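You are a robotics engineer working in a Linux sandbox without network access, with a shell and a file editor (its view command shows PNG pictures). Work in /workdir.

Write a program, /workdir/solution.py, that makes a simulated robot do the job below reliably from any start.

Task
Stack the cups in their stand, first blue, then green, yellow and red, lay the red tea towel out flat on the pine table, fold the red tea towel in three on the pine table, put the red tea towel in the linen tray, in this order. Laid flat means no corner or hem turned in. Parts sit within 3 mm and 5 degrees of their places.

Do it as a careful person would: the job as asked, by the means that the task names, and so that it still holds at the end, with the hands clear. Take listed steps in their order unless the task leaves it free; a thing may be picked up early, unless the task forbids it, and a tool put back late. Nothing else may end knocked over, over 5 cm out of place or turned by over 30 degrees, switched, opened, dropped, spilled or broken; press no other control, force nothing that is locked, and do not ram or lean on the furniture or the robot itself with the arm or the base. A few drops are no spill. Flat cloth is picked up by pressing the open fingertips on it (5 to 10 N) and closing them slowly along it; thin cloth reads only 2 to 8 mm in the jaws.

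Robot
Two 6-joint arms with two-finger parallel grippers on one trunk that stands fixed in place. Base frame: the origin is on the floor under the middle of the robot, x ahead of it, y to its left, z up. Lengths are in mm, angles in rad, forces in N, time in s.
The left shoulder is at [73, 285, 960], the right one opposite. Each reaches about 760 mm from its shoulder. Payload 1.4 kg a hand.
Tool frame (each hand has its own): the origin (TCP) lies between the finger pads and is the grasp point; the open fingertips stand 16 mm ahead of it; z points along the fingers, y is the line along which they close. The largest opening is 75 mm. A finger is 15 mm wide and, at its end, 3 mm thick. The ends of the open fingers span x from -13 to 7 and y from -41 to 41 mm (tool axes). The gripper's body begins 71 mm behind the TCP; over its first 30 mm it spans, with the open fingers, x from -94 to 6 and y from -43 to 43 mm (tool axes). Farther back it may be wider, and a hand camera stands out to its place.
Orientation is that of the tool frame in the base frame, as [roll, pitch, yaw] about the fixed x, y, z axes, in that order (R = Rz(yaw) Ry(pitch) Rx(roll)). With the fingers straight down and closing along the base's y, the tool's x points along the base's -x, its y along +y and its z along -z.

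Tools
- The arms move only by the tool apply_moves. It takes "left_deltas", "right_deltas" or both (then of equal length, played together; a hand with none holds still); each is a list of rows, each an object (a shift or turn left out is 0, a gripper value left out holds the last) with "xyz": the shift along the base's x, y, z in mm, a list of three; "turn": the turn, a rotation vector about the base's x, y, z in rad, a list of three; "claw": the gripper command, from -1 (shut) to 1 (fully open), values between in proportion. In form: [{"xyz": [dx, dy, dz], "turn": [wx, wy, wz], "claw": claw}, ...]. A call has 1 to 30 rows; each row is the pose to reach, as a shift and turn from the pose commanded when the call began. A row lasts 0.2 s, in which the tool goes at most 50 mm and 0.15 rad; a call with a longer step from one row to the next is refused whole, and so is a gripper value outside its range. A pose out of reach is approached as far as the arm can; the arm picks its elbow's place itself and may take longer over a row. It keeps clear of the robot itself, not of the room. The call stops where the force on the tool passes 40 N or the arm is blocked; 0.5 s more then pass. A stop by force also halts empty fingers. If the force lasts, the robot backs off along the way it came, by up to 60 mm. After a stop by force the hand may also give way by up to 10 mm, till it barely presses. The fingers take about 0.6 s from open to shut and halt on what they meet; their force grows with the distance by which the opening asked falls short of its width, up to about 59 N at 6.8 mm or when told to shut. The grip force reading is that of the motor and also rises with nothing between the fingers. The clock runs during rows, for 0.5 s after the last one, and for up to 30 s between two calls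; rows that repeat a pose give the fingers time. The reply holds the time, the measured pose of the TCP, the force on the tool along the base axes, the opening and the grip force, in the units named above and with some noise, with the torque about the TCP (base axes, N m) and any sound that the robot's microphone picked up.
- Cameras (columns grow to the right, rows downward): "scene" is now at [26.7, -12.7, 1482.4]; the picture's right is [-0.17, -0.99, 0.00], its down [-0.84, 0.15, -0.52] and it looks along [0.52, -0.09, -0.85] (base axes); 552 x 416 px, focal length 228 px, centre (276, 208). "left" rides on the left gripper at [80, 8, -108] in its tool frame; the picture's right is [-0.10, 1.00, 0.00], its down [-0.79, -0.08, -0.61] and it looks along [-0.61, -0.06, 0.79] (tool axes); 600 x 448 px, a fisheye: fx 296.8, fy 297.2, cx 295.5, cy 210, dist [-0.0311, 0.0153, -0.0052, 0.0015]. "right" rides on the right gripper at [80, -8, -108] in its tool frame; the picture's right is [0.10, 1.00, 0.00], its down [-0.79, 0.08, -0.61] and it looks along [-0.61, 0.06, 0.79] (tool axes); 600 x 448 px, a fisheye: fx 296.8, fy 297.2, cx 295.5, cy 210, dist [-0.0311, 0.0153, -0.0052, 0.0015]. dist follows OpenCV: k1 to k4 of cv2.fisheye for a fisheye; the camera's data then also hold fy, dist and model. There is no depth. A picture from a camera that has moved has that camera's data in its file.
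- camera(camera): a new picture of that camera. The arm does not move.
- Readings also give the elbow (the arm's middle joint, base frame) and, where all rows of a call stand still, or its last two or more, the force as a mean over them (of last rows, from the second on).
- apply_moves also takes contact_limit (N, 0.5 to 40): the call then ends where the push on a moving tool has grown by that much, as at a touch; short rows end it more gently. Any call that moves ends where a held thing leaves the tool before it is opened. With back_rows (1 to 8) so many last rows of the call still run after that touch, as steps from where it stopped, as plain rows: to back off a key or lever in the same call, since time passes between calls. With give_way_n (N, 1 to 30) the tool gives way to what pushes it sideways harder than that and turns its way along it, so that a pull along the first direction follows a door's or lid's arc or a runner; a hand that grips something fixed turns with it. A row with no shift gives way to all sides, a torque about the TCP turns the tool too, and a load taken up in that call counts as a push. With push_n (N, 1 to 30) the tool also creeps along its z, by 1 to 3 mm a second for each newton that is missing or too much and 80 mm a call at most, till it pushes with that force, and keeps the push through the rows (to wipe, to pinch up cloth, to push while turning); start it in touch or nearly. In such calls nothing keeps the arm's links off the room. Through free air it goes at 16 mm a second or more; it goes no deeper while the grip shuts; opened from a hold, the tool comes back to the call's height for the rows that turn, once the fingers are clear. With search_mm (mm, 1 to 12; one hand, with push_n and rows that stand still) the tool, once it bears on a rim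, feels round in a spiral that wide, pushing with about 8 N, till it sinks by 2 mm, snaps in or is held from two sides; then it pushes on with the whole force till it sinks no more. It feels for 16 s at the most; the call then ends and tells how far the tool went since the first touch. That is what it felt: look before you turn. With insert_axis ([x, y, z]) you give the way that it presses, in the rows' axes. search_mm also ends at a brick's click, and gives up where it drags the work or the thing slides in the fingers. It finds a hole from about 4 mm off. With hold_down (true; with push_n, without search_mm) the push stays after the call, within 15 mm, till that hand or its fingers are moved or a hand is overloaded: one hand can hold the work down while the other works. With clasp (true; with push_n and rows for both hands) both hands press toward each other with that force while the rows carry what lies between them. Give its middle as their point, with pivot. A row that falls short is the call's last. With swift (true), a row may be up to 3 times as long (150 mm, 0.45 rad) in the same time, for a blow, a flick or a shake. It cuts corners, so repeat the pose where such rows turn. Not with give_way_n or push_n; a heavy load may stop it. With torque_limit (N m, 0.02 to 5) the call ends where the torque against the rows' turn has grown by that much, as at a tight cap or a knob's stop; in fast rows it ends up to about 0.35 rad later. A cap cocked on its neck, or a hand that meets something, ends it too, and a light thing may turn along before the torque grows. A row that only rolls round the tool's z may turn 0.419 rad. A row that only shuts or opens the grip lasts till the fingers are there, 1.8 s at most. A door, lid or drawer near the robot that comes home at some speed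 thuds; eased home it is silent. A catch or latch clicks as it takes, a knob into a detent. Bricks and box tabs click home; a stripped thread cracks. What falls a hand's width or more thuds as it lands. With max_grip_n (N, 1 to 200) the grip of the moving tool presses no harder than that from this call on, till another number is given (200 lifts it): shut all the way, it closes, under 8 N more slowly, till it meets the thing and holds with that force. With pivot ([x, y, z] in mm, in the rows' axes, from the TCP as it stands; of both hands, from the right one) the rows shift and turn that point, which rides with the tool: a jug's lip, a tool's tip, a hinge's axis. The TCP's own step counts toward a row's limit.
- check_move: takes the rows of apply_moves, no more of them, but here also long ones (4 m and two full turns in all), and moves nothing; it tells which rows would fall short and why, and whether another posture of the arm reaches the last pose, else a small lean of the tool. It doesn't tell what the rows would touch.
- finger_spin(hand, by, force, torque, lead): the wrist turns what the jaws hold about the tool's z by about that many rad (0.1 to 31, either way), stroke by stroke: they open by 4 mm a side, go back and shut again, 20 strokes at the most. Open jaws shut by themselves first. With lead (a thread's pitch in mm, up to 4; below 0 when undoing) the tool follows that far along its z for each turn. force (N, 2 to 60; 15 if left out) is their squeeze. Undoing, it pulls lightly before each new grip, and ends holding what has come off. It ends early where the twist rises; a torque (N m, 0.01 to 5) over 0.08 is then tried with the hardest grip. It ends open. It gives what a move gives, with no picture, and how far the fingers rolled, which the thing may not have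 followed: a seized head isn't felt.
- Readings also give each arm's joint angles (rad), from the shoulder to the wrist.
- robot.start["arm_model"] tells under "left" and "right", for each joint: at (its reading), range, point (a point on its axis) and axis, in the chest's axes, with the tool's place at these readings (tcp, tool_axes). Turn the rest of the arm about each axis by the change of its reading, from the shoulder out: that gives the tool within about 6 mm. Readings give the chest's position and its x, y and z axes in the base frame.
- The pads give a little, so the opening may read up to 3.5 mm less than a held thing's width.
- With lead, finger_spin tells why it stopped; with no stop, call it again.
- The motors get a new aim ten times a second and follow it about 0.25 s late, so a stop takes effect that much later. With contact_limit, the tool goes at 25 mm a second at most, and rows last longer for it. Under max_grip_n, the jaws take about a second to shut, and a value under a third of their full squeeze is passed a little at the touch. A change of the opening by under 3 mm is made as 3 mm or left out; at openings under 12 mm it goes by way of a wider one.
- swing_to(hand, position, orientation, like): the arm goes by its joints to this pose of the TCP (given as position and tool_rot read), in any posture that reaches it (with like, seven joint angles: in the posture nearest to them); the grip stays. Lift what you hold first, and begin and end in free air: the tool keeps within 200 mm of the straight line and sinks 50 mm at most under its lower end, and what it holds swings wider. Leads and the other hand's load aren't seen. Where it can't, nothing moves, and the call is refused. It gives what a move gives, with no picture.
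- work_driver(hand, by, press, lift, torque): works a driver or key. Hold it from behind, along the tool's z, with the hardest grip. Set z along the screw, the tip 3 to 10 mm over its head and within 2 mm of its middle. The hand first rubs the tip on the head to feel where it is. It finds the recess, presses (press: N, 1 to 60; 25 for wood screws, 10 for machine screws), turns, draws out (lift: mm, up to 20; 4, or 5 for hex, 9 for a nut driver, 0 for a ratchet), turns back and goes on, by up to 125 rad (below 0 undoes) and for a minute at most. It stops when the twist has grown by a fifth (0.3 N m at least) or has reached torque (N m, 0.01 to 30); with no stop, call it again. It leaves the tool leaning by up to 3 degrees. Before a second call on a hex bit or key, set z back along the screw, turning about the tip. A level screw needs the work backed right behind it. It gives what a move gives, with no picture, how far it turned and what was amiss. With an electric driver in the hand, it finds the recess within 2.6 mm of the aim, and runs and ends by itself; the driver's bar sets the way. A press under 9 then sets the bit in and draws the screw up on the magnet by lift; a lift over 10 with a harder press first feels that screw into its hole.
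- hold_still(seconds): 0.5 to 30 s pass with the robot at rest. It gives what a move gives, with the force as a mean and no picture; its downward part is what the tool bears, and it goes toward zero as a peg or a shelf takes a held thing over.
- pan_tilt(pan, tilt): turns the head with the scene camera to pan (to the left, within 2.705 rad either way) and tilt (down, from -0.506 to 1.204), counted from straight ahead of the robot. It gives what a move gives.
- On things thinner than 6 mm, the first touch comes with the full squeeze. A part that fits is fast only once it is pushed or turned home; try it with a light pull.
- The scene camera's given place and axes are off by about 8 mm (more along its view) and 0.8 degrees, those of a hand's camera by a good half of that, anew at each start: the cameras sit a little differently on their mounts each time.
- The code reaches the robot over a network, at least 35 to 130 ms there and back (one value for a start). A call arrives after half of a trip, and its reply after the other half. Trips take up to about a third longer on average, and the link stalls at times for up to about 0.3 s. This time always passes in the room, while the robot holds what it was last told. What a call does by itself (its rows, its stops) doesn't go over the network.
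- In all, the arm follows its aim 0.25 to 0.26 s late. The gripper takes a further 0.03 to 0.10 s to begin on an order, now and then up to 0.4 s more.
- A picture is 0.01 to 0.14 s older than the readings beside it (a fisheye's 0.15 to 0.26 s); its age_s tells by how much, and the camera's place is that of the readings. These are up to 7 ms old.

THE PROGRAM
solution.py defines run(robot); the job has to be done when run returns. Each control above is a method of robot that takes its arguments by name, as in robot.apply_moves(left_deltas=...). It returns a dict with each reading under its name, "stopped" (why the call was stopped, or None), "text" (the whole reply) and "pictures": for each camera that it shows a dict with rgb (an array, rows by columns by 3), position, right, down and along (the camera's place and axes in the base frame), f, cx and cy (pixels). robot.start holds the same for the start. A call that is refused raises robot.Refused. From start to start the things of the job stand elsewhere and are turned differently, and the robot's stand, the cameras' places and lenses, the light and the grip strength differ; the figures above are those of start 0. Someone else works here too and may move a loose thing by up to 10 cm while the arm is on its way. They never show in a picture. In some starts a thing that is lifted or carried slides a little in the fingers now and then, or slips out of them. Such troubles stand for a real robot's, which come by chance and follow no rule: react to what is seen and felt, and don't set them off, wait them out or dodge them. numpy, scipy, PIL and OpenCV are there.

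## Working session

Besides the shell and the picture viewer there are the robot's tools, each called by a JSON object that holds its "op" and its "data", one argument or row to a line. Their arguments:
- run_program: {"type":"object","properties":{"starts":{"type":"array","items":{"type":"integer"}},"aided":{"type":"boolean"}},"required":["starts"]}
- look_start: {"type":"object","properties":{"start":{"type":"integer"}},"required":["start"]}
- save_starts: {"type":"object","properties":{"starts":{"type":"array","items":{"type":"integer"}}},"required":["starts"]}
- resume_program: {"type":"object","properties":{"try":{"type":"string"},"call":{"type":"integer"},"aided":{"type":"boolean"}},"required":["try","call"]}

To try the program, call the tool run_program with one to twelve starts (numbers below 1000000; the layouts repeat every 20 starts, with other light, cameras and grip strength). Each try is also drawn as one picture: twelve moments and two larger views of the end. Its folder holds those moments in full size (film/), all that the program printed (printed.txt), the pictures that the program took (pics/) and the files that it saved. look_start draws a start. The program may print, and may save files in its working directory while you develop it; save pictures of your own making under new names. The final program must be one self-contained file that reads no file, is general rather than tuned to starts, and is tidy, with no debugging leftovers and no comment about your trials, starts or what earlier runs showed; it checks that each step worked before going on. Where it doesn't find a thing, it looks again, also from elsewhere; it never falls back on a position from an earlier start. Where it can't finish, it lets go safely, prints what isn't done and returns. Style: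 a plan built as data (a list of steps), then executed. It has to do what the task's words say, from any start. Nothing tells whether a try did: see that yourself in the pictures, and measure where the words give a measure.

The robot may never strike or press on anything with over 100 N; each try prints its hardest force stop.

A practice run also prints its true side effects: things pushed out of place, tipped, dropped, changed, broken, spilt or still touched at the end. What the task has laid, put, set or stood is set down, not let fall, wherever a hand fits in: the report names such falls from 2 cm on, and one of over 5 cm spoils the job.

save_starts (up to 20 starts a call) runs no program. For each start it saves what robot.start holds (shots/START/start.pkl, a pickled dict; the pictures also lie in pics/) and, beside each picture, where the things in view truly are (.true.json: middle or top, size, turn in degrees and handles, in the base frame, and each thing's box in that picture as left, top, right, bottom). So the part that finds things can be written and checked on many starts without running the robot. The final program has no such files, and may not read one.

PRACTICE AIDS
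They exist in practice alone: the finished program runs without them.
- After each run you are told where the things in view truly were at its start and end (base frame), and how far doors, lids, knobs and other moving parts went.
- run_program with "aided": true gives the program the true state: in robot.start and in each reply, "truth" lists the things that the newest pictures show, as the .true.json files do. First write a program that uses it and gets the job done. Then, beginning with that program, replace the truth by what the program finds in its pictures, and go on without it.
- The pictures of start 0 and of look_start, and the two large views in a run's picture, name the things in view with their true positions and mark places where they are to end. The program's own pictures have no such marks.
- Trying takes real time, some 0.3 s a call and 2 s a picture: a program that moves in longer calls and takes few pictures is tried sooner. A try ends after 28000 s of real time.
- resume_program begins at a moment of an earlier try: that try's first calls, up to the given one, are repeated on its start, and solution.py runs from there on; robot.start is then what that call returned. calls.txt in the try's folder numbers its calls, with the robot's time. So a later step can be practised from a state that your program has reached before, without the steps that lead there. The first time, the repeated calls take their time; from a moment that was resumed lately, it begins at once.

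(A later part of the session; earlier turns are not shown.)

```bash
cd /workdir; cat src/d_things.py; cat dev/plan.py dev/load.py dev/fake.py dev/mont.py dev/pics.py
```

```text
# ---------------------------------------------------------------- cups, stand, board and tray

CUP_CHROMA = {"blue": (-0.29, -0.5), "green": (-0.63, 0.63), "yellow": (0.3, 1.6), "red": (1.1, 0.25)}
NEUTRAL_CHROMA = np.array([0.12, 0.25])
CUP_RADIUS, CUP_HEIGHT, CUP_PITCH, HANDLE_TUBE = 27.0, 46.0, 39.0, 2.7
HANDLE_LINE = np.array([[r, 0, z] for r, z in ((29, 38.5), (33, 38.5), (37, 38.2), (41, 36.5), (43.5, 33), (44.3, 29),
                                               (44.3, 25), (43.5, 21.5), (41, 18.3), (37, 16.8), (33, 16.5), (29, 16.5))])
STAND_RADIUS, STAND_FLOOR, STAND_HEIGHT, WIRE_RADIUS = 40.0, 6.0, 151.0, 2.0
WIRE_PROFILE = ((6.0, 32.0), (135.0, 32.0), (151.0, 36.5))
BOARD_HALF, BOARD_TOP = np.array([95.0, 90.0]), TABLE_Z + 8
TRAY_HALF, TRAY_FLOOR, TRAY_TOP = np.array([175.0, 100.0]), TABLE_Z + 6, TABLE_Z + 35


def rings(profile, count=48):
    """Points on a surface of revolution given as (radius, height) pairs."""
    angles = np.linspace(0, 2 * np.pi, count, endpoint=False)
    return np.vstack([np.c_[r * np.cos(angles), r * np.sin(angles), np.full(count, z)] for r, z in profile])


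CUP_BODY = rings(((21.5, 0), (22.8, 1.3), (26, 7), (26.6, 8.5), (26.6, 45), (25.7, 46)))
CUP_MOUTH = rings(((24.3, 45.2),))
HANDLE_TURNS = deg(np.arange(0, 360, 2))
STAND_DISC = rings(((39.5, 0), (40, 1), (40, 4), (38, 6)))


def wire_points(heights):
    """Points of the stand's four wires at the given heights, in the stand's axes."""
    radii = np.interp(heights, *np.transpose(WIRE_PROFILE))
    return np.array([heading(np.pi / 4 + k * np.pi / 2) * radii[:, None] + UP * heights[:, None] for k in range(4)])


@dataclass
class Body:
    """A cup or the stand: the middle of its foot and its axes. A cup's x points to its handle,
    the stand's x to a gap between two wires. match is the share of its outline that was seen."""
    position: np.ndarray
    axes: np.ndarray = field(default_factory=lambda: np.eye(3))
    match: float = 0.0

    def world(self, points):
        return self.position + np.asarray(points, float) @ self.axes.T

    def local(self, points):
        return (points - self.position) @ self.axes

    @property
    def yaw(self):
        return bearing(self.axes[:, 0])

    @property
    def tilt(self):
        return float(np.arccos(np.clip(self.axes[2, 2], -1, 1)))


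def colour_score(view, colour):
    """Per pixel, from 0 to 1: how much it looks like the glaze of that cup."""
    if colour not in view.scores:
        target = np.array(CUP_CHROMA[colour]) - NEUTRAL_CHROMA
        along, across = np.moveaxis((view.chroma - NEUTRAL_CHROMA) @ np.array([target, [target[1], -target[0]]]).T, 2, 0)
        view.scores[colour] = ramp((along - np.abs(across)) / (target @ target), 0.1, 0.7)
    return view.scores[colour]


def warmth(view):
    """Per pixel, 0 on grey things and 1 on the pine top or anything more colourful."""
    if "warmth" not in view.scores:
        grid = Slab(np.array([500.0, 0.0]), 0.0, np.array([200.0, 450.0]), TABLE_Z).grid(12.0)
        strength = length(view.chroma - [0.03, 0.06]).astype(np.float32)
        seen = view.look(strength, grid[view.sees(grid)])
        wood = np.clip(np.median(seen), 0.2, 0.45) if len(seen) > 50 else 0.37
        view.scores["warmth"] = ramp(strength / wood, 0.3, 0.95)
    return view.scores["warmth"]


def plan_of(views, image_of, grid, heights):
    """Plan view of the table: at each cell the least score over the heights, averaged over the views."""
    total, weight = 0, 1e-3
    for view in views:
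        layers = [np.dstack([grid[..., :2], np.full(grid.shape[:2], z)]) for z in heights]
        seen = np.all([view.sees(layer) for layer in layers], 0) * unit(view.position - grid)[..., 2] ** 2
        total = total + seen * np.min([view.look(image_of(view), layer) for layer in layers], 0)
        weight = weight + seen
    return total / weight, weight > 0.05


def find_spot(plan, grid, inner, gap, outer):
    """The cell where a disc of high scores stands out most from the ring round it, and by how much."""
    step = length(grid[1, 0] - grid[0, 0])
    span = np.arange(-int(outer / step), int(outer / step) + 1) * step
    radius = np.hypot(*np.meshgrid(span, span))
    disc, ring = radius <= inner, (radius >= gap) & (radius <= outer)
    contrast = cv2.filter2D(plan.astype(np.float32), -1, (disc / disc.sum() - ring / ring.sum()).astype(np.float32))
    index = np.unravel_index(contrast.argmax(), contrast.shape)
    return grid[index], float(contrast[index])


def outline(view, points, count):
    """Evenly spaced world points on the outline of a convex body, their pixels and outward normals."""
    pixels = view.project(points)
    order = cv2.convexHull(pixels.astype(np.float32), returnPoints=False).ravel()
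    order = np.r_[order, order[0]]
    sides = np.diff(pixels[order], axis=0)
    way = np.r_[0, np.cumsum(length(sides))]
    spots = (np.arange(count) + 0.5) * way[-1] / count
    found = np.array([np.interp(spots, way, points[order, k]) for k in range(3)]).T
    tangents = unit(sides[np.searchsorted(way, spots) - 1])
    return found, view.project(found), np.c_[tangents[:, 1], -tangents[:, 0]]


def probe(pixels, normals, reach):
    offsets = np.arange(-reach, reach + 0.1, 0.25)
    return offsets, pixels[:, None] + offsets[:, None] * normals[:, None]


def outline_marks(view, image, clear, points, reach, least=0.25, count=72):
    """Where the image drops across a convex body's outline: world points, pixels found, normals."""
    found, pixels, normals = outline(view, points, count)
    offsets, probes = probe(pixels, normals, reach)
    width = (1.2 + reach / 8) * normals[:, None]
    drop = sample(image, probes - width) - sample(image, probes + width)
    drop *= (sample(clear, probes - width) > 0.99) * (sample(clear, probes + width) > 0.99)
    offset, strength = strongest_step(drop, offsets)
    keep = (strength > least) & (sample(clear, pixels) > 0.99)
    return found[keep], (pixels + offset[:, None] * normals)[keep], normals[keep], (sample(clear, pixels) > 0.99).sum()


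def fit_body(prior, spread, views, marks_of, reaches=(7.0, 4.0, 2.0, 1.5), pivot=None):
    """Moves a body till its model agrees with the marks found in the views.

    spread holds the prior's uncertainty along and about the body's own axes; reaches are in mm."""
    pivot = np.zeros(3) if pivot is None else pivot

    def moved(scaled):
        change = scaled * spread
        turn = rot(change[3:])
        return Body(prior.world(change[:3] + pivot - turn @ pivot), prior.axes @ turn)

    def misses(scaled, marks):
        body = moved(scaled)
        return np.concatenate([((v.project(body.world(points)) - pixels) * normals).sum(1)
                               for v, (points, pixels, normals) in zip(views, marks)])

    def residuals(scaled, marks, scale):
        miss = misses(scaled, marks)
        return np.r_[scaled, 0.7 * np.sign(miss) * np.sqrt(np.log1p((miss / scale) ** 2))]

    scaled = np.zeros(6)
    for reach in reaches:
        body, marks, possible = moved(scaled), [], 0
        for view in views:
            size = view.focal[0] / length(body.position - view.position)
            points, pixels, normals, count = marks_of(view, body, max(2.0, reach * size))
            marks.append((body.local(points), pixels, normals))
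            possible += count
        scaled = least_squares(residuals, scaled, args=(marks, max(0.7, reach / 3)), max_nfev=8).x
    body = moved(scaled)
    body.match = float((np.abs(misses(scaled, marks)) < max(1.5, 1.2 * size)).sum() / max(possible, 30))
    return body


def likeness(view, colour):
    """Per pixel, rising towards the colour of that cup; its steps show on any background."""
    if (colour, "like") not in view.scores:
        view.scores[colour, "like"] = -length(view.chroma - CUP_CHROMA[colour]).astype(np.float32)
    return view.scores[colour, "like"]


def cup_marks(colour):
    """Marks on a cup's outline and on the edge of its shaded inside."""
    def marks(view, cup, reach):
        outer = outline_marks(view, likeness(view, colour), view.clear, cup.world(CUP_BODY), reach, 0.1, 48)
        if unit(view.position - cup.world(CUP_HEIGHT * UP)) @ cup.axes[:, 2] < 0.15:
            return outer
        inner = outline_marks(view, -view.light, view.clear, cup.world(CUP_MOUTH), min(reach, 5.0), 0.1)
        return [np.vstack(pair) for pair in zip(outer[:3], inner[:3])] + [outer[3] + inner[3]]
    return marks


def shift_to_mouth(cup, colour, view, doubt):
    """The cup moved level to where its mouth fits the picture best."""
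    span = np.arange(-doubt, doubt + 0.1, 1.0)
    shifts = np.dstack(np.meshgrid(span, span, 0.0)).reshape(-1, 1, 3)

    def on_ring(image, radius):
        return view.look(image, cup.world(rings(((radius, CUP_HEIGHT),), 32)) + shifts)

    glaze, like = colour_score(view, colour), likeness(view, colour)
    step = np.clip(on_ring(view.light, 25.5) - on_ring(view.light, 21.5), -0.1, 0.3)
    step += 0.5 * np.clip(on_ring(like, 25.0) - on_ring(like, 30.0), -0.1, 0.3) + 0.2 * on_ring(glaze, 21.5)
    best = (step * on_ring(view.clear, 25.0)).mean(1).argmax()
    return Body(cup.position + shifts[best, 0], cup.axes)


def handle_scores(cup, colour, view):
    """For each turn of the cup, how well its handle would lie on a thin strip in the picture."""
    size = view.focal[0] / length(cup.position - view.position)
    line = np.array([HANDLE_LINE[1:-1] @ rot_z(turn).T for turn in HANDLE_TURNS])
    points = cup.world(line).reshape(-1, 3)
    tangents = (np.gradient(line, axis=1) @ cup.axes.T).reshape(-1, 3)
    pixels, normals = view.normals(points, np.stack([unit(tangents), unit(tangents)], 1))
    aside = (HANDLE_TUBE * size * 1.3 + 1.5) * normals
    like = blur(likeness(view, colour), 0.4 + 0.6 * size)
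    middle, left, right = (sample(like, pixels + side * aside, -9) for side in (0, 1, -1))
    ridge = np.clip(middle - (left + right) / 2 - 0.25 * np.abs(left - right), -0.05, 0.3)
    shown = sample(view.clear * ~view.cover(cup.world(CUP_BODY), int(1 + size)), pixels)
    before = view.look(view.clear * view.cover(cup.world(CUP_BODY)) * ~view.cover(cup.world(CUP_MOUTH), 2), points)
    before *= (points - cup.position) @ cup.axes[:, :2] @ cup.local(view.position)[:2] > 0
    return ((shown + 0.5 * before) * (ridge - 0.03)).reshape(line.shape[:2]).mean(1) * min(size, 2.0)


def turn_to_handle(cup, scores):
    best = ndimage.gaussian_filter1d(scores, 1.5, mode="wrap").argmax()
    return Body(cup.position, cup.axes @ rot_z(HANDLE_TURNS[best]), cup.match)


def fit_cup(cup, colour, view, doubt=10.0, rise=3.0, tilt=0.06):
    """A cup's pose in one view, searched round the given one; its turn is kept."""
    cup = shift_to_mouth(cup, colour, view, doubt)
    spread = np.r_[4.0, 4.0, rise, tilt, tilt, 1e-4]
    return fit_body(cup, spread, [view], cup_marks(colour), (3.0, 2.0, 1.5), CUP_HEIGHT * UP)


def find_cup(colour, views, table):
    """A cup anywhere on the table, or None."""
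    grid = table.grid(4.0, -30.0)
    plan, _ = plan_of(views, lambda view: colour_score(view, colour), grid, TABLE_Z + np.array([36, 48]))
    spot, contrast = find_spot(plan, grid, 24, 38, 52)
    if contrast < 0.15:
        return None
    rough = Body(at_height(spot, TABLE_Z + 3))
    views = [v for v in views if v.fisheye and v.sees(rough.world(CUP_BODY)).mean() > 0.8]
    fits = [(v, fit_cup(rough, colour, v, 14.0)) for v in views]
    fits = [(v, cup) for v, cup in fits if cup.match > 0.4]
    if not fits:
        return rough
    weights = [length(v.position - rough.position) ** -4 for v, _ in fits]
    mouth = np.average([cup.world(CUP_HEIGHT * UP) for _, cup in fits], 0, weights)
    axis = unit(np.average([cup.axes[:, 2] for _, cup in fits], 0, weights))
    cup = Body(mouth - CUP_HEIGHT * axis, rot(np.cross(UP, axis)), max(cup.match for _, cup in fits))
    return turn_to_handle(cup, sum(handle_scores(fit, colour, v) for v, fit in fits))


def thin_things(view):
    """Per pixel, from 0 to 1: how much it stands out from the broad background, as a wire does."""
    if "thin" not in view.scores:
        off = np.log(view.rgb + np.float32(8)) - np.log(cv2.medianBlur(view.rgb, 25) + np.float32(8))
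        off = blur(off, 0.7)
        contrast = np.abs(off.mean(2)) + 1.5 * np.abs(off[..., 0] - off[..., 2])
        view.scores["thin"] = ramp(cv2.morphologyEx(contrast, cv2.MORPH_CLOSE, np.ones((1, 3))), 0.05, 0.3)
    return view.scores["thin"]


def wire_scores(view, stands, clear):
    """For each candidate pose of the stand, how well its wires lie on thin things in the picture."""
    wires = wire_points(np.arange(18.0, STAND_HEIGHT, 5.0)).reshape(-1, 3)
    points = np.array([stand.world(wires) for stand in stands])
    aside = unit(np.cross(stands[0].position - view.position, UP))
    pixel = length(stands[0].position - view.position) / view.focal[0]
    thin = thin_things(view)
    on = np.mean([view.look(thin, points + share * WIRE_RADIUS * aside) for share in (-0.6, 0, 0.6)], 0)
    off = np.minimum(*[view.look(thin, points + side * (WIRE_RADIUS + 2 * pixel) * aside) for side in (1, -1)])
    return ((on - off) * view.look(clear, points)).mean(1)


def clear_of(view, hidden):
    """1 where a picture shows neither the hand nor any of the convex point sets."""
    clear = view.clear.copy()
    for points in hidden:
        clear[view.cover(points, 3)] = 0
    return clear


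def fit_wires(stand, views, hidden, shifts, turns):
    """The stand moved by the best of the shifts (in its own axes) and turns."""
    changes = list(product(shifts, turns))
    stands = [Body(stand.world(shift), stand.axes @ rot_z(turn)) for shift, turn in changes]
    scores = sum(wire_scores(view, stands, clear_of(view, hidden)) for view in views) / len(views)
    weights = np.exp((scores - scores.max()) / 0.006)
    best = stands[scores.argmax()]
    weights *= [abs(wrap(other.yaw - best.yaw)) < 0.15 for other in stands]
    turn = np.average([wrap(other.yaw - best.yaw) for other in stands], 0, weights)
    return Body(np.average([other.position for other in stands], 0, weights), best.axes @ rot_z(turn), scores.max())


def fit_disc(stand, views, hidden, doubt):
    """The stand's place by the rim of its grey disc."""
    def marks(view, body, reach):
        return outline_marks(view, 1 - warmth(view), clear_of(view, hidden), body.world(STAND_DISC), reach)

    level = Body(at_height(stand.position, TABLE_Z), rot_z(stand.yaw))
    return fit_body(level, np.r_[doubt, doubt, 2.0, 1e-4, 1e-4, 1e-4], views, marks, (2.5 * doubt, doubt, 3.0, 2.0))


def find_stand(views, table, hidden=()):
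    """The stand, by its grey disc, anywhere on the table; None if it is not seen."""
    grid = table.grid(3.0, 8.0)
    plan, seen = plan_of(views, lambda view: 1 - warmth(view), grid, [TABLE_Z + STAND_FLOOR])
    spot, contrast = find_spot(plan * seen, grid, 38, 45, 60)
    stand = Body(at_height(spot, TABLE_Z))
    views = [v for v in views if v.fisheye and v.sees(stand.world(STAND_DISC)).mean() > 0.7]
    if contrast < 0.15 or not views:
        return None
    views = sorted(views, key=lambda view: length(view.position - stand.position))[:5]
    fits = [fit_disc(stand, [view], hidden, 6.0) for view in views]
    turns = deg(np.arange(0, 90, 1.5))
    scores = sum(wire_scores(view, [Body(fit.position, rot_z(turn)) for turn in turns], clear_of(view, hidden))
                 for view, fit in zip(views, fits))
    turn = turns[ndimage.gaussian_filter1d(scores, 1.5, mode="wrap").argmax()]
    return Body(np.median([fit.position for fit in fits], 0), rot_z(turn), np.median([fit.match for fit in fits]))


def find_slab(view, image, table, half, top):
    """The board or the tray: the rectangle of its size that the image fills best."""
    grid = table.grid(4.0, -40.0)
    plan = view.look(image, np.dstack([grid[..., :2], np.full(grid.shape[:2], top)])) * (table.outside(grid) < -6)
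    span = np.arange(-55, 56) * 4.0
    cells = np.dstack(np.meshgrid(span, span, 0.0, indexing="ij"))
    best = (-np.inf, None)
    for yaw in deg(np.arange(-90, 90, 2)):
        outside = Slab(np.zeros(2), yaw, half, top).outside(cells)
        inner, ring = (outside < 0) & (outside > -25), (outside > 0) & (outside < 20)
        contrast = cv2.filter2D(plan.astype(np.float32), -1, (inner / inner.sum() - ring / ring.sum()).astype(np.float32))
        index = np.unravel_index(contrast.argmax(), contrast.shape)
        if contrast[index] > best[0]:
            best = (contrast[index], Slab(grid[index][:2], table.yaw + yaw, half, top))
    return best[1] if best[0] > 0.25 else None


def find_board(view, table):
    return find_slab(view, 1 - warmth(view), table, BOARD_HALF, BOARD_TOP)


def find_tray(view, table):
    """The tray is darker than the pine round it, and brown."""
    grid = table.grid(8.0, 10.0)
    dark = ramp(np.percentile(view.look(view.light, grid), 60) - view.light, 0.2, 0.55)
    brown = 1 - ramp(length(view.chroma - [0.48, 0.49]), 0.25, 0.4)
    return find_slab(view, dark * brown, table, TRAY_HALF, (TRAY_FLOOR + TRAY_TOP) / 2)
# plan.py cols step run:call ... : plan views of the lane
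exec(open('/workdir/dev/load.py').read())
ims=[];lab=[];cache={}; step=float(sys.argv[2])
for arg in sys.argv[3:]:
    run,call=arg.split(':'); call=int(call)
    if run not in cache: cache[run]=cal_views(run)
    log,V,cal,table=cache[run]; v=V[min(k for k in V if k>=call)]
    m=np.array([table.centre[0],50]); g=Slab(m,0,np.array([270,280.]),742).grid(step)[::-1,::-1]
    im=np.ascontiguousarray(v.look(v.rgb,g)[...,::-1]); U=lambda q:(int((m[1]+280-q[1])/step),int((m[0]+270-q[0])/step))
    for t in v.truth or []:
        if 'towel' in t['name']:
            for p in t['own_corners']: cv2.circle(im,U(v.on_plane(v.project(np.array(p)),742)),4,(255,255,0),1)
    ims.append(im); lab.append('%s:%d %s'%(run[9:],v.idx,v.name))
mont(ims,int(sys.argv[1]),'/workdir/view/m.png',1,lab)
import glob,sys
sys.path.insert(0,'/workdir/dev')
for _f in sorted(glob.glob('/workdir/src/*.py')): exec(compile(open(_f).read(),_f,'exec'))
import pickle,json,time
from mont import mont
np.set_printoptions(precision=2,suppress=True,linewidth=200)
def read_pose(r,h): return np.array(r[h+'_position'],float),Rotation.from_euler('xyz',r[h+'_tool_rot']).as_matrix()
def dots(im,px,col=(255,255,0),s=1,o=(0,0),r=1):
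    for u in (np.asarray(px).reshape(-1,2)-o+.5)*s-.5:
        if np.all(np.abs(u)<5000): cv2.circle(im,tuple(np.round(u*8).astype(int)),int(r*8),col,-1,cv2.LINE_AA,3)
def crop(v,c,w,s):
    x,y=np.clip(np.round(c),0,[599,447]).astype(int); im=cv2.copyMakeBorder(v.rgb[...,::-1],w,w+60,w,w+60,0)[y:y+2*w,x:x+2*w]
    return cv2.resize(im,None,fx=s,fy=s,interpolation=cv2.INTER_CUBIC),(x-w,y-w)
def load_views(run):
    """all pictures of a logged run as uncalibrated Views (with .truth, .idx)"""
    log=pickle.load(open('/workdir/runs/%s/log.pkl'%run,'rb')); last=log[0][2]; V=[]
    for i,(n,kw,r) in enumerate(log):
        if i==0: cal=Calibration(); arms={h:Arm(h,r,cal) for h in HANDS}
        if 'left_position' in r:
            for h in HANDS:
                a=arms[h]
                for row in kw.get(h+'_deltas',[]): a.drag(inverse(h,a.aim[0]+row['xyz'],rot(row['turn'])@a.aim[1])[0],JOINT_FRICTION[0])
                if kw.get(h+'_deltas'): a.aim=(a.aim[0]+row['xyz'],rot(row['turn'])@a.aim[1])
                a.read(r)
                if n=='swing_to' and kw['hand']==h: a.aim=a.reading
            last=r
        for name,p in r.get('pictures',{}).items():
            v=View(name,p,arms.get(name))
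            v.truth=r.get('truth'); v.idx=i; v.last=last; V.append(v)
    return log,V
def truth_of(V,name):
    for v in V:
        t=[t for t in v.truth or [] if name in t['name']]
        if t: return t
def cal_views(run):
    log,V=load_views(run); cal=Calibration(); c,t=pickle.load(open('/workdir/runs/%s/cal2.pkl'%run,'rb')); cal.__dict__.update(c)
    for v in V: cal.finish(v)
    return log,{v.idx:v for v in V},cal,Slab(**t)
# fake.py : runs solution.py on perfect arms, to catch reach errors and bugs. usage: fake.py run call
import sys,os,pickle,numpy as np
from scipy.spatial.transform import Rotation as Ro
sys.path.insert(0,'/workdir'); os.makedirs('/tmp/fake',exist_ok=True); os.chdir('/tmp/fake')
import solution as S
class Fake:
    class Refused(Exception): pass
    def __init__(s,run,call,corners=None):
        log=pickle.load(open('/workdir/runs/%s/log.pkl'%run,'rb')); s.last=dict([e for e in log[:call+1] if e and 'left_position' in e[2]][-1][2]); s.start=s.last; s.t=0
        s.pics={n:p for e in log if e for n,p in e[2].get('pictures',{}).items()}
        st=pickle.load(open('/workdir/runs/%s/states.pkl'%run,'rb'))[call]; s.aim={h:st['arms'][h]['aim'] for h in S.HANDS}; s.corners=corners; s.crown=100; s.claw={h:1 for h in S.HANDS}
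    def reply(s,pics={}):
        r=dict(s.last); r.update(stopped=None,pictures=pics,clock=s.t)
        for h,(p,R) in s.aim.items(): r[h+'_position']=p.tolist(); r[h+'_tool_rot']=Ro.from_matrix(R).as_euler('xyz').tolist(); r[h+'_opening']=max(2,37.5*(1+s.claw[h]))
        r['truth']=[dict(name='towel',lies_open=0,top_z=0,own_corners=s.corners(s))]
        return r
    def apply_moves(s,**kw):
        for h in S.HANDS:
            rows=kw.get(h+'_deltas')
            if not rows: continue
            p,R=s.aim[h]; worst=9
            for row in rows:
                pose=(p+row['xyz'],S.rot(row['turn'])@R); worst=min(worst,S.joint_margin(S.inverse(h,*pose))); s.claw[h]=row.get('claw',s.claw[h])
            if worst<0.02: print('  margin',S.SPY[0].n,h,round(worst,3),pose[0].round(),S.inverse(h,*pose))
            s.aim[h]=pose; n=len(rows)
        s.t+=0.2*n+0.6; return s.reply()
    def camera(s,camera): return s.reply({camera:s.pics[camera]})
    def hold_still(s,seconds): s.t+=seconds; return s.reply()
    def pan_tilt(s,**k): return s.reply()
    def swing_to(s,**k): return s.reply()
def corners(s):
    h=max(S.HANDS,key=lambda h:s.aim[h][0][2]-1000*s.claw[h]); p=s.aim[h][0]
    if p[2]>1250: return [list(p+d) for d in ([10,0,-470],[0,30,-400],[0,0,-20],[30,0,-250])]
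    if p[2]>850 and s.claw[h]<0:
        k=-1 if h=='left' else 1
        return [[p[0],p[1]+k*260,741],[p[0]+40,p[1]+k*200,741],list(p),[p[0]-30,p[1]+k*100,760]]
    if s.t>s.crown: return [[300,130,741],[690,130,741],[690,-130,741],[300,-130,741]]
    return [[300,-120,741],[510,240,741],[300,350,741],[510,7,741]]
if __name__=='__main__':
    S.run(Fake(sys.argv[1],int(sys.argv[2]),corners)); print(open('trace.txt').read()[-int(sys.argv[3]) if len(sys.argv)>3 else -300:])
import sys,glob,cv2,numpy as np
def mont(ims,cols,out,scale=1.0,labels=None):
    H=max(i.shape[0] for i in ims); W=max(i.shape[1] for i in ims); T=[]
    for k,i in enumerate(ims):
        t=np.zeros((H,W,3),np.uint8); t[:i.shape[0],:i.shape[1]]=i
        if scale!=1: t=cv2.resize(t,None,fx=scale,fy=scale,interpolation=cv2.INTER_AREA if scale<1 else cv2.INTER_CUBIC)
        if labels: cv2.putText(t,str(labels[k]),(3,14),0,0.5,(255,0,255),1)
        T.append(t)
    while len(T)%cols: T.append(np.zeros_like(T[0]))
    cv2.imwrite(out,np.vstack([np.hstack(T[k:k+cols]) for k in range(0,len(T),cols)]))
if __name__=='__main__':
    cols=int(sys.argv[1]); sc=float(sys.argv[2]); fs=sys.argv[3:]
    mont([cv2.imread(f) for f in fs],cols,'/workdir/view/m.png',sc,[f.split('/')[-1][:-4] for f in fs])
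# pics.py run cols scale [first last] : montage of the program's pictures (scene ones cropped and enlarged)
import sys,glob,cv2
sys.path.insert(0,'/workdir/dev')
from mont import mont
run=sys.argv[1]; cols=int(sys.argv[2]); sc=float(sys.argv[3]); fs=sorted(glob.glob('/workdir/runs/%s*/pics/*.png'%run))
if len(sys.argv)>4: fs=fs[int(sys.argv[4]):int(sys.argv[5]) if len(sys.argv)>5 and sys.argv[5]!='-' else None]
if len(sys.argv)>6: fs=[f for f in fs if sys.argv[6] in f]
ims=[]
for f in fs:
    im=cv2.imread(f)
    if 'scene' in f: im=cv2.resize(im[60:284,126:426],None,fx=2,fy=2,interpolation=cv2.INTER_CUBIC)
    ims.append(im)
mont(ims,cols,'/workdir/view/m.png',sc,[f.split('/')[-1][:-4] for f in fs]); print(len(fs))
```

```bash
cd /workdir; ls runs | tail -30; ls runs/020_start15; cat runs/020_start15/trace.txt | cut -c1-230 | tail -70; python3 dev/pics.py 020_start15 5 0.6 15
```

```text
012_start3
012_start4
012_start6
012_start7
012_start8
013_start12
014_start12
015_start12
015_start13
015_start15
016_start13
017_start13
018_start12
018_start14
018_start15
018_start3
018_start9
019_start1
019_start12
019_start15
019_start3
019_start8
019_start9
020_start1
020_start12
020_start15
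020_start3
020_start8
020_start9
021_start15
cal2.pkl
calls.txt
film
film.png
log.pkl
pics
printed.txt
solution.py
states.pkl
trace.txt
26 25s lane 211.69 -206.0 198.0 0.0
26 25s rows 2
27 25s towel scene 0.22 806.0 [[437, 51, 741], [412, -96, 741], [447, -139, 749], [540, 33, 741]] sides [149.  56. 196. 105.]
31 56s pressed pos [437.6 -12.1 764.7] err [-2.4  1.2  2.3] rot [0.3 0.7 0.2] F [-2.2  1.8  4.6] open 49.9
32 62s pinched pos [439.3 -12.7 762.9] err [-0.7  0.6  0.6] rot [0.2 0.4 0.2] F [ 1.4 -1.4  5.9] open 3.5
36 69s towel scene 0.11 1180.0 [[320, -75, 1041], [263, -177, 900], [359, -135, 836], [364, -139, 1048]] sides [183. 123. 212.  78.]
38 74s towel scene 0.22 882.0 [[284, 190, 748], [310, -107, 776], [331, -66, 741], [316, 143, 741]] sides [299.  58. 210.  57.]
43 82s towel scene 0.24 822.0 [[281, 189, 741], [305, -90, 771], [331, -66, 741], [317, 145, 741]] sides [282.  46. 211.  57.]
48 90s pressed pos [306.6 -66.8 767. ] err [-0.9 -0.4  5. ] rot [0.1 0.1 0.1] F [ 0.  -0.9 12.8] open 31.5
49 97s pinched pos [305.5 -65.3 767.8] err [-2.   1.   5.8] rot [0.5 0.4 0.2] F [ 1.1  0.1 13.5] open 8.1
53 105s towel scene 0.11 1278.0 [[361, 150, 835], [311, 125, 1240], [333, 184, 1050], [277, 203, 773]] sides [409. 200. 283. 117.]
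55 110s towel scene 0.38 943.0 [[329, 105, 741], [307, -158, 943], [397, -166, 742], [252, 173, 741]] sides [332. 220. 369. 103.]
60 119s pressed pos [258.8 149.3 764.3] err [ 0.8 -0.7  2.3] rot [-0.3  0.  -0.2] F [-1.6  0.4 13.5] open 32.1
61 121s pinched pos [258.9 149.3 764.2] err [ 0.9 -0.8  2.2] rot [-0.5  0.1 -0.1] F [-1.3 -0.3 14. ] open 1.8
63 126s stretch 300.0 300.41 [-2.2 -0.4 -2.4] [-3.5 -3.4 -2.1] 1.8 1.8
64 127s stretch 332.0 331.76 [ 2.6 -1.1  2.2] [3.3 3.5 3.2] 1.8 1.8
65 128s stretch 364.0 363.01 [-0.1 -0.8 -0.7] [-1.9 -1.4 -1.2] 1.8 1.8
66 129s stretch 396.0 396.22 [ 0.9 -1.   0.6] [2.3 2.7 1.3] 1.8 1.8
67 130s stretch 428.0 421.94 [ 3.3 -2.5  0.9] [1.9 2.3 3. ] 1.8 1.8
68 131s stretch 460.0 440.32 [-1.4 -3.1 -2.6] [2.3 4.5 1.9] 1.8 1.8
69 131s towel scene 0.27 1046.0 [[348, 248, 840], [345, -138, 1035], [396, 19, 847], [351, 315, 947]] sides [432. 250. 316. 126.]
74 145s towel scene 0.55 797.0 [[426, 250, 747], [241, -100, 744], [502, 34, 741], [332, 321, 750]] sides [396. 293. 334. 118.]
74 145s pair [479.   40.6 741. ] [255.6 -81.  744. ] -61.43
80 155s pressed pos [479.7  38.5 758.8] err [-0.3 -0.4 -3.2] rot [ 0.1  0.3 -0.1] F [ 2.7 -2.1  9.7] open 32.1 pos [255.1 -81.6 765.6] err [-1.5  1.1  3.6] rot [0.4 0.5 0.3] F [ 0.   0.  14.1] open 32.8
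81 157s pinched pos [474.7  39.  758.4] err [-5.3  0.1 -3.6] rot [ 0.2  1.3 -0.3] F [-3.2  2.1  9. ] open 2.2 pos [252.1 -83.2 765.4] err [-4.4 -0.5  3.4] rot [0.1 1.4 0.4] F [-0.7 -1.5 13.5] open 0.0
82 159s [stopped] stopped in row 5 (right hand): the held thing left the tool; the commanded pose is now the measured one
84 160s lifted [2.2, 0.0]
84 160s MISS
88 169s towel scene 0.56 797.0 [[426, 250, 747], [258, -97, 745], [514, 39, 741], [332, 321, 750]] sides [386. 290. 336. 118.]
88 169s pair [490.8  45.  741. ] [274.6 -79.7 745. ] -60.01
94 179s pressed pos [488.3  44.8 760. ] err [-3.1  0.7 -2.3] rot [ 0.3  0.5 -0.2] F [2.2 0.2 3.7] open 32.6 pos [273.9 -82.6 765.1] err [-1.8 -1.1  3. ] rot [-0.1  0.4  0.3] F [ 1.2 -1.5 15.7] open 32.6
95 181s pinched pos [481.9  43.  759.5] err [-9.5 -1.1 -2.8] rot [ 0.5  1.8 -0.3] F [ 0.9 -0.6  5.5] open 2.0 pos [281.  -76.3 765. ] err [5.4 5.1 3. ] rot [ 1.4 -1.3 -0.2] F [ 0.2 -0.8 11.7] open 2.2
96 182s lifted [2.0, 2.2]
97 188s stretch 196.0 199.45 [ 3.1 -2.1  3.3] [5.4 3.3 4.4] 2.0 2.2
98 190s stretch 228.0 227.48 [-3.4  1.7 -3.7] [1.2 0.6 1. ] 2.0 2.2
99 192s stretch 260.0 241.21 [ 4.3 -4.3  2.8] [3.1 3.9 3.5] 2.0 2.2
99 192s span 241.21
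102 196s towel scene 0.07 1222.0 [[655, -92, 759], [666, -114, 1195], [656, 114, 1213], [660, 156, 798]] sides [437. 229. 417. 251.]
105 204s towel scene 0.86 757.0 [[640, -103, 741], [272, -124, 742], [275, 118, 742], [608, 178, 741]] sides [369. 242. 338. 283.]
110 216s towel scene 0.87 756.0 [[635, -102, 741], [271, -140, 743], [270, 137, 744], [603, 181, 741]] sides [366. 277. 336. 285.]
110 216s pair [588.2 162.1 741. ] [616.3 -87.  741. ] 6.43
118 227s pressed pos [582.4 163.5 758. ] err [-3.7  1.7 -5.3] rot [0.4 0.6 0. ] F [-1.2  0.1  7.7] open 32.1 pos [611.9 -95.9 762.2] err [ 0.2 -7.9 -1.3] rot [-1.5  0.  -0.7] F [ 0.4 -0.9  9.7] open 31.9
119 233s pinched pos [582.4 162.5 757.7] err [-3.6  0.7 -5.6] rot [0.1 0.8 0. ] F [-4.5  1.4  6.7] open 2.2 pos [611.4 -91.1 761.1] err [-0.3 -3.2 -2.4] rot [-0.9  0.1 -0.6] F [ 0.  -0.2 10.6] open 0.0
120 235s lifted [2.2, 0.0]
120 235s MISS
124 243s towel scene 0.87 756.0 [[643, -94, 741], [277, -131, 743], [283, 145, 744], [607, 190, 742]] sides [368. 276. 327. 286.]
124 243s pair [300.9 129.1 744. ] [ 293.3 -113.4  743. ] -1.8
130 252s pressed pos [301.6 129.6 762. ] err [-1.4  0.6  0. ] rot [ 0.3  0.3 -0.2] F [-0.5  0.1  8.8] open 32.3 pos [ 294.9 -113.5  765. ] err [-0.4 -0.1  3. ] rot [ 0.1  0.  -0. ] F [-0.7  0.1 12. ] open 32.1
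131 262s pinched pos [300.8 129.8 762.3] err [-2.1  0.7  0.3] rot [ 0.3  0.6 -0.3] F [1.6 0.1 9.6] open 6.8 pos [ 294.3 -112.7  765.3] err [-1.   0.8  3.3] rot [ 0.6  0.4 -0.1] F [-1.1 -1.  11.1] open 1.5
132 264s lifted [2.0, 1.5]
133 270s stretch 196.0 200.06 [-0.7 -0.1 -2.5] [2.  2.  1.4] 2.0 1.5
134 272s stretch 228.0 226.34 [-1.2  0.2 -0.3] [-1.7  0.7 -0.7] 2.0 1.5
135 273s stretch 260.0 247.09 [-1.1 -1.8 -2.5] [6.1 2.2 4.3] 2.0 1.5
136 274s stretch 292.0 257.27 [ 1.9 -4.   2.2] [3.3 4.2 2.6] 2.0 1.5
136 274s span 257.27
139 278s towel scene 0.11 1236.0 [[671, -8, 876], [666, -135, 1114], [624, 141, 1099], [619, 131, 959]] sides [270. 280. 140. 170.]
142 286s towel scene 0.68 776.0 [[608, -74, 741], [271, -141, 741], [310, 149, 741], [511, 124, 742]] sides [344. 293. 203. 220.]
147 299s towel scene 0.71 774.0 [[607, -74, 741], [272, -145, 742], [306, 147, 741], [511, 124, 742]] sides [342. 294. 206. 220.]
33
```

View /workdir/view/m.png

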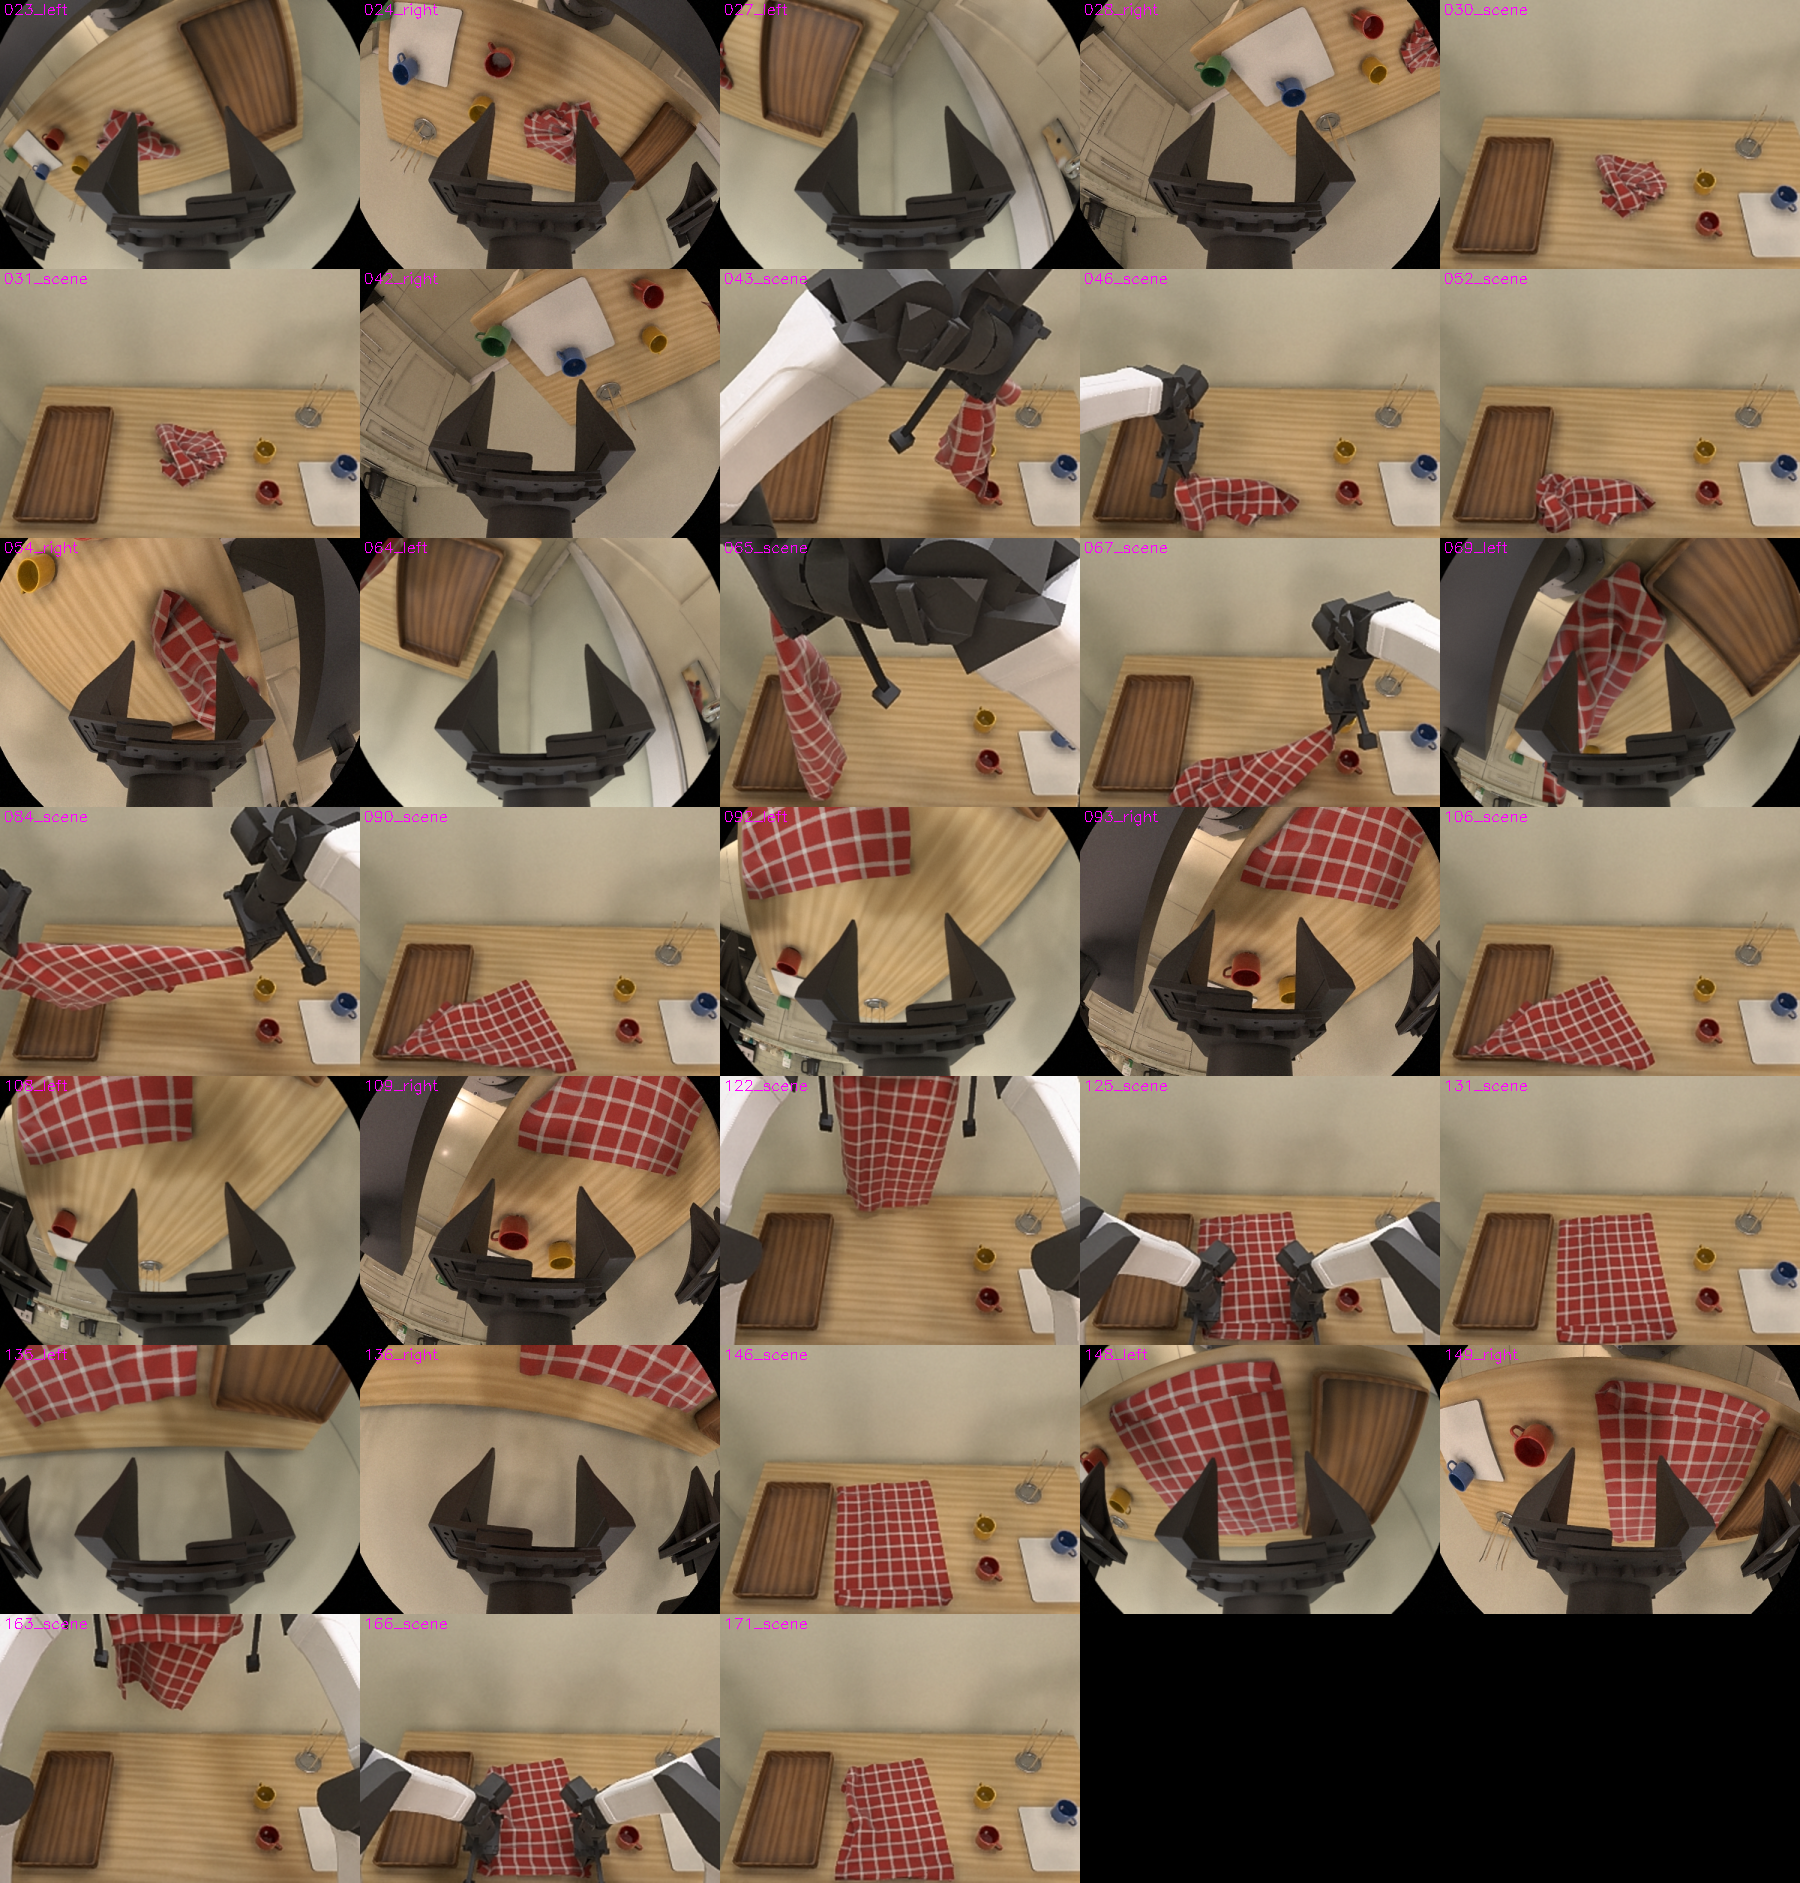

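View /workdir/start0/pics/000_scene.png

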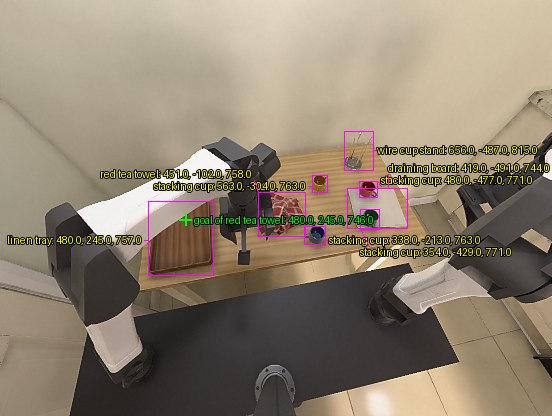

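```bash
cd /workdir; sed -n 1,60p src/c_calibration.py; grep -n "def finish" -A32 src/c_calibration.py; ls -d runs/01[4-9]* runs/02*; cat dev/fitflat.py
```

```text
# ---------------------------------------------------------------- table and calibration

TABLE_Z, TABLE_HALF, TABLE_SLAB = 740.0, np.array([251.0, 513.0]), 16.0
WRIST_PLAY = np.array([0, 0, 0, 0, 0.007, 0])


@dataclass
class Slab:
    """A rectangle lying level: the table, the draining board or the tray."""
    centre: np.ndarray
    yaw: float
    half: np.ndarray
    top: float

    def local(self, points):
        return ((np.asarray(points, float) - at_height(self.centre, 0)) @ rot_z(self.yaw))[..., :2]

    def world(self, points, z=None):
        points = np.asarray(points, float)
        flat = np.concatenate([points, np.zeros(points.shape[:-1] + (1,))], -1)
        return flat @ rot_z(self.yaw).T + at_height(self.centre, self.top if z is None else z)

    def outside(self, points):
        """Signed level distance of points from the rim; negative within it."""
        over = np.abs(self.local(points)) - self.half
        return length(np.maximum(over, 0)) + np.minimum(over.max(-1), 0)

    def rim(self, step, trim=10.0):
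        """Local points along the four sides, and the outward direction at each."""
        points, outward = [], []
        for axis in (0, 1):
            along = np.arange(trim - self.half[1 - axis], self.half[1 - axis] - trim, step)
            for sign in (1, -1):
                normal = np.eye(2)[axis] * sign
                points.append(normal * self.half + along[:, None] * np.eye(2)[1 - axis])
                outward.append(np.tile(normal, (len(along), 1)))
        return np.vstack(points), np.vstack(outward)

    def grid(self, step, inset=0.0):
        spans = [np.arange(inset - h, h - inset + 0.01, step) for h in self.half]
        return self.world(np.stack(np.meshgrid(*spans, indexing="ij"), -1))


def best_rectangle(view, image, centre, span, half, z, yaws, step=4.0):
    """The rectangle of the given size whose rim shows the strongest steps in the image."""
    size = np.round(np.asarray(half) / step).astype(int)
    best = (-np.inf, None)
    for yaw in yaws:
        area = Slab(centre, yaw, np.asarray(span, float), z)
        grid = area.grid(step)
        plan = view.look(image, grid)
        seen = ndimage.minimum_filter(view.look(view.clear, grid), 3)
        score = 0
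        for axis in (0, 1):
            steps = np.minimum(length(np.gradient(plan, axis=axis)), 0.1) * seen
            lines = ndimage.uniform_filter1d(steps, 2 * size[1 - axis], 1 - axis, mode="constant")
            lines = ndimage.maximum_filter1d(lines, 3, axis) + lines
            score = score + np.roll(lines, size[axis], axis) + np.roll(lines, -size[axis], axis)
170:    def finish(self, view):
171-        self.place(view)
172-        view.chroma, view.scores = view.raw_chroma - self.tint[view.name], {}
173-        if view.name in HANDS:
174-            view.mask_gripper(*view.tool)
175-        return view
176-
177-    def solve(self, views, table):
178-        """Adjusts everything, the table's place too, till all views agree on the table's rim.
179-
180-        Returns the share of rim points that agree within a pixel, for each camera."""
181-        tips = {}
182-        for hand in HANDS:
183-            own = [v for v in views if v.name == hand]
184-            tips[hand] = own[0], finger_tip_pixels(own)
185-        spread = np.r_[self.SCENE_SPREAD, self.ARM_SPREAD, self.ARM_SPREAD, 40, 40, 0.1]
186-        first = np.r_[table.centre, table.yaw]
187-        pairs = shared_points(views, table)
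188-
189-        def apply(scaled):
190-            values = scaled * spread
191-            self.mount["scene"] = values[:6]
192-            for hand, part in zip(HANDS, values[6:36].reshape(2, 15)):
193-                self.mount[hand], self.joints[hand] = part[:6], part[6:12]
194-                self.shift[hand] = (part[12:] + forward(hand, self.POSTURE)[0]
195-                                    - forward(hand, self.POSTURE + part[6:12])[0])
196-            table.centre, table.yaw = first[:2] + values[36:38], first[2] + values[38]
197-            for view in views:
198-                self.place(view)
199-
200-        def misses(edges):
201-            return [((v.project(table.world(local, 0.0) + z[:, None] * UP) - pixels) * normals).sum(1)
202-                    for v, (local, z, pixels, normals) in zip(views, edges)]
runs/014_start12
runs/015_start12
runs/015_start13
runs/015_start15
runs/016_start13
runs/017_start13
runs/018_start12
runs/018_start14
runs/018_start15
runs/018_start3
runs/018_start9
runs/019_start1
runs/019_start12
runs/019_start15
runs/019_start3
runs/019_start8
runs/019_start9
runs/020_start1
runs/020_start12
runs/020_start15
runs/020_start3
runs/020_start8
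runs/020_start9
runs/021_start15
exec(open('/workdir/dev/load.py').read())
for s in range(20):
    d=[]
    for f in glob.glob('shots/%d/pics/*.true.json'%s)+glob.glob('shots/%d/pics/*.true.json'%(s+20)):
        x=json.load(open(f)); d+=x if isinstance(x,list) else x.get('things')
    g=lambda n,k:[x for x in d if n in x['name'] and k in x]
    tr=g('tray','top')[0]['top']; tc=np.array([tr[0]+35,tr[1]-365]); st=np.array(g('stand','centre')[0]['centre']); b=g('board','centre')[0]
    table=Slab(tc,0,np.array([245,505.]),740); tray=Slab(np.array(tr[:2]),0,np.array([175,100.]),0); board=Slab(np.array(b['centre'][:2]),deg(b['yaw']),np.array([95,90.]),0)
    out=[]
    for yaws in (deg([0]),deg([90]),deg(np.arange(60,121,5))):
        best=(-999,)
        for yaw in yaws:
            loc=Slab(np.zeros(2),yaw,np.array([225,150.]),0); pts=loc.world(loc.rim(10,0)[0])
            C=Slab(tc+[0,60],0,np.array([100,120.]),0).grid(5).reshape(-1,3); p=C[:,None]+pts
            c=np.minimum.reduce([-table.outside(p),tray.outside(p),board.outside(p),length((p-st)[...,:2])-42]).min(1)
            if c.max()>best[0]: best=(c.max().round(),np.degrees(yaw).round(),*C[c.argmax()][:2])
        out.append(np.array(best))
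    print(s,tc,'stand',(st[:2]-tc),*out)
```

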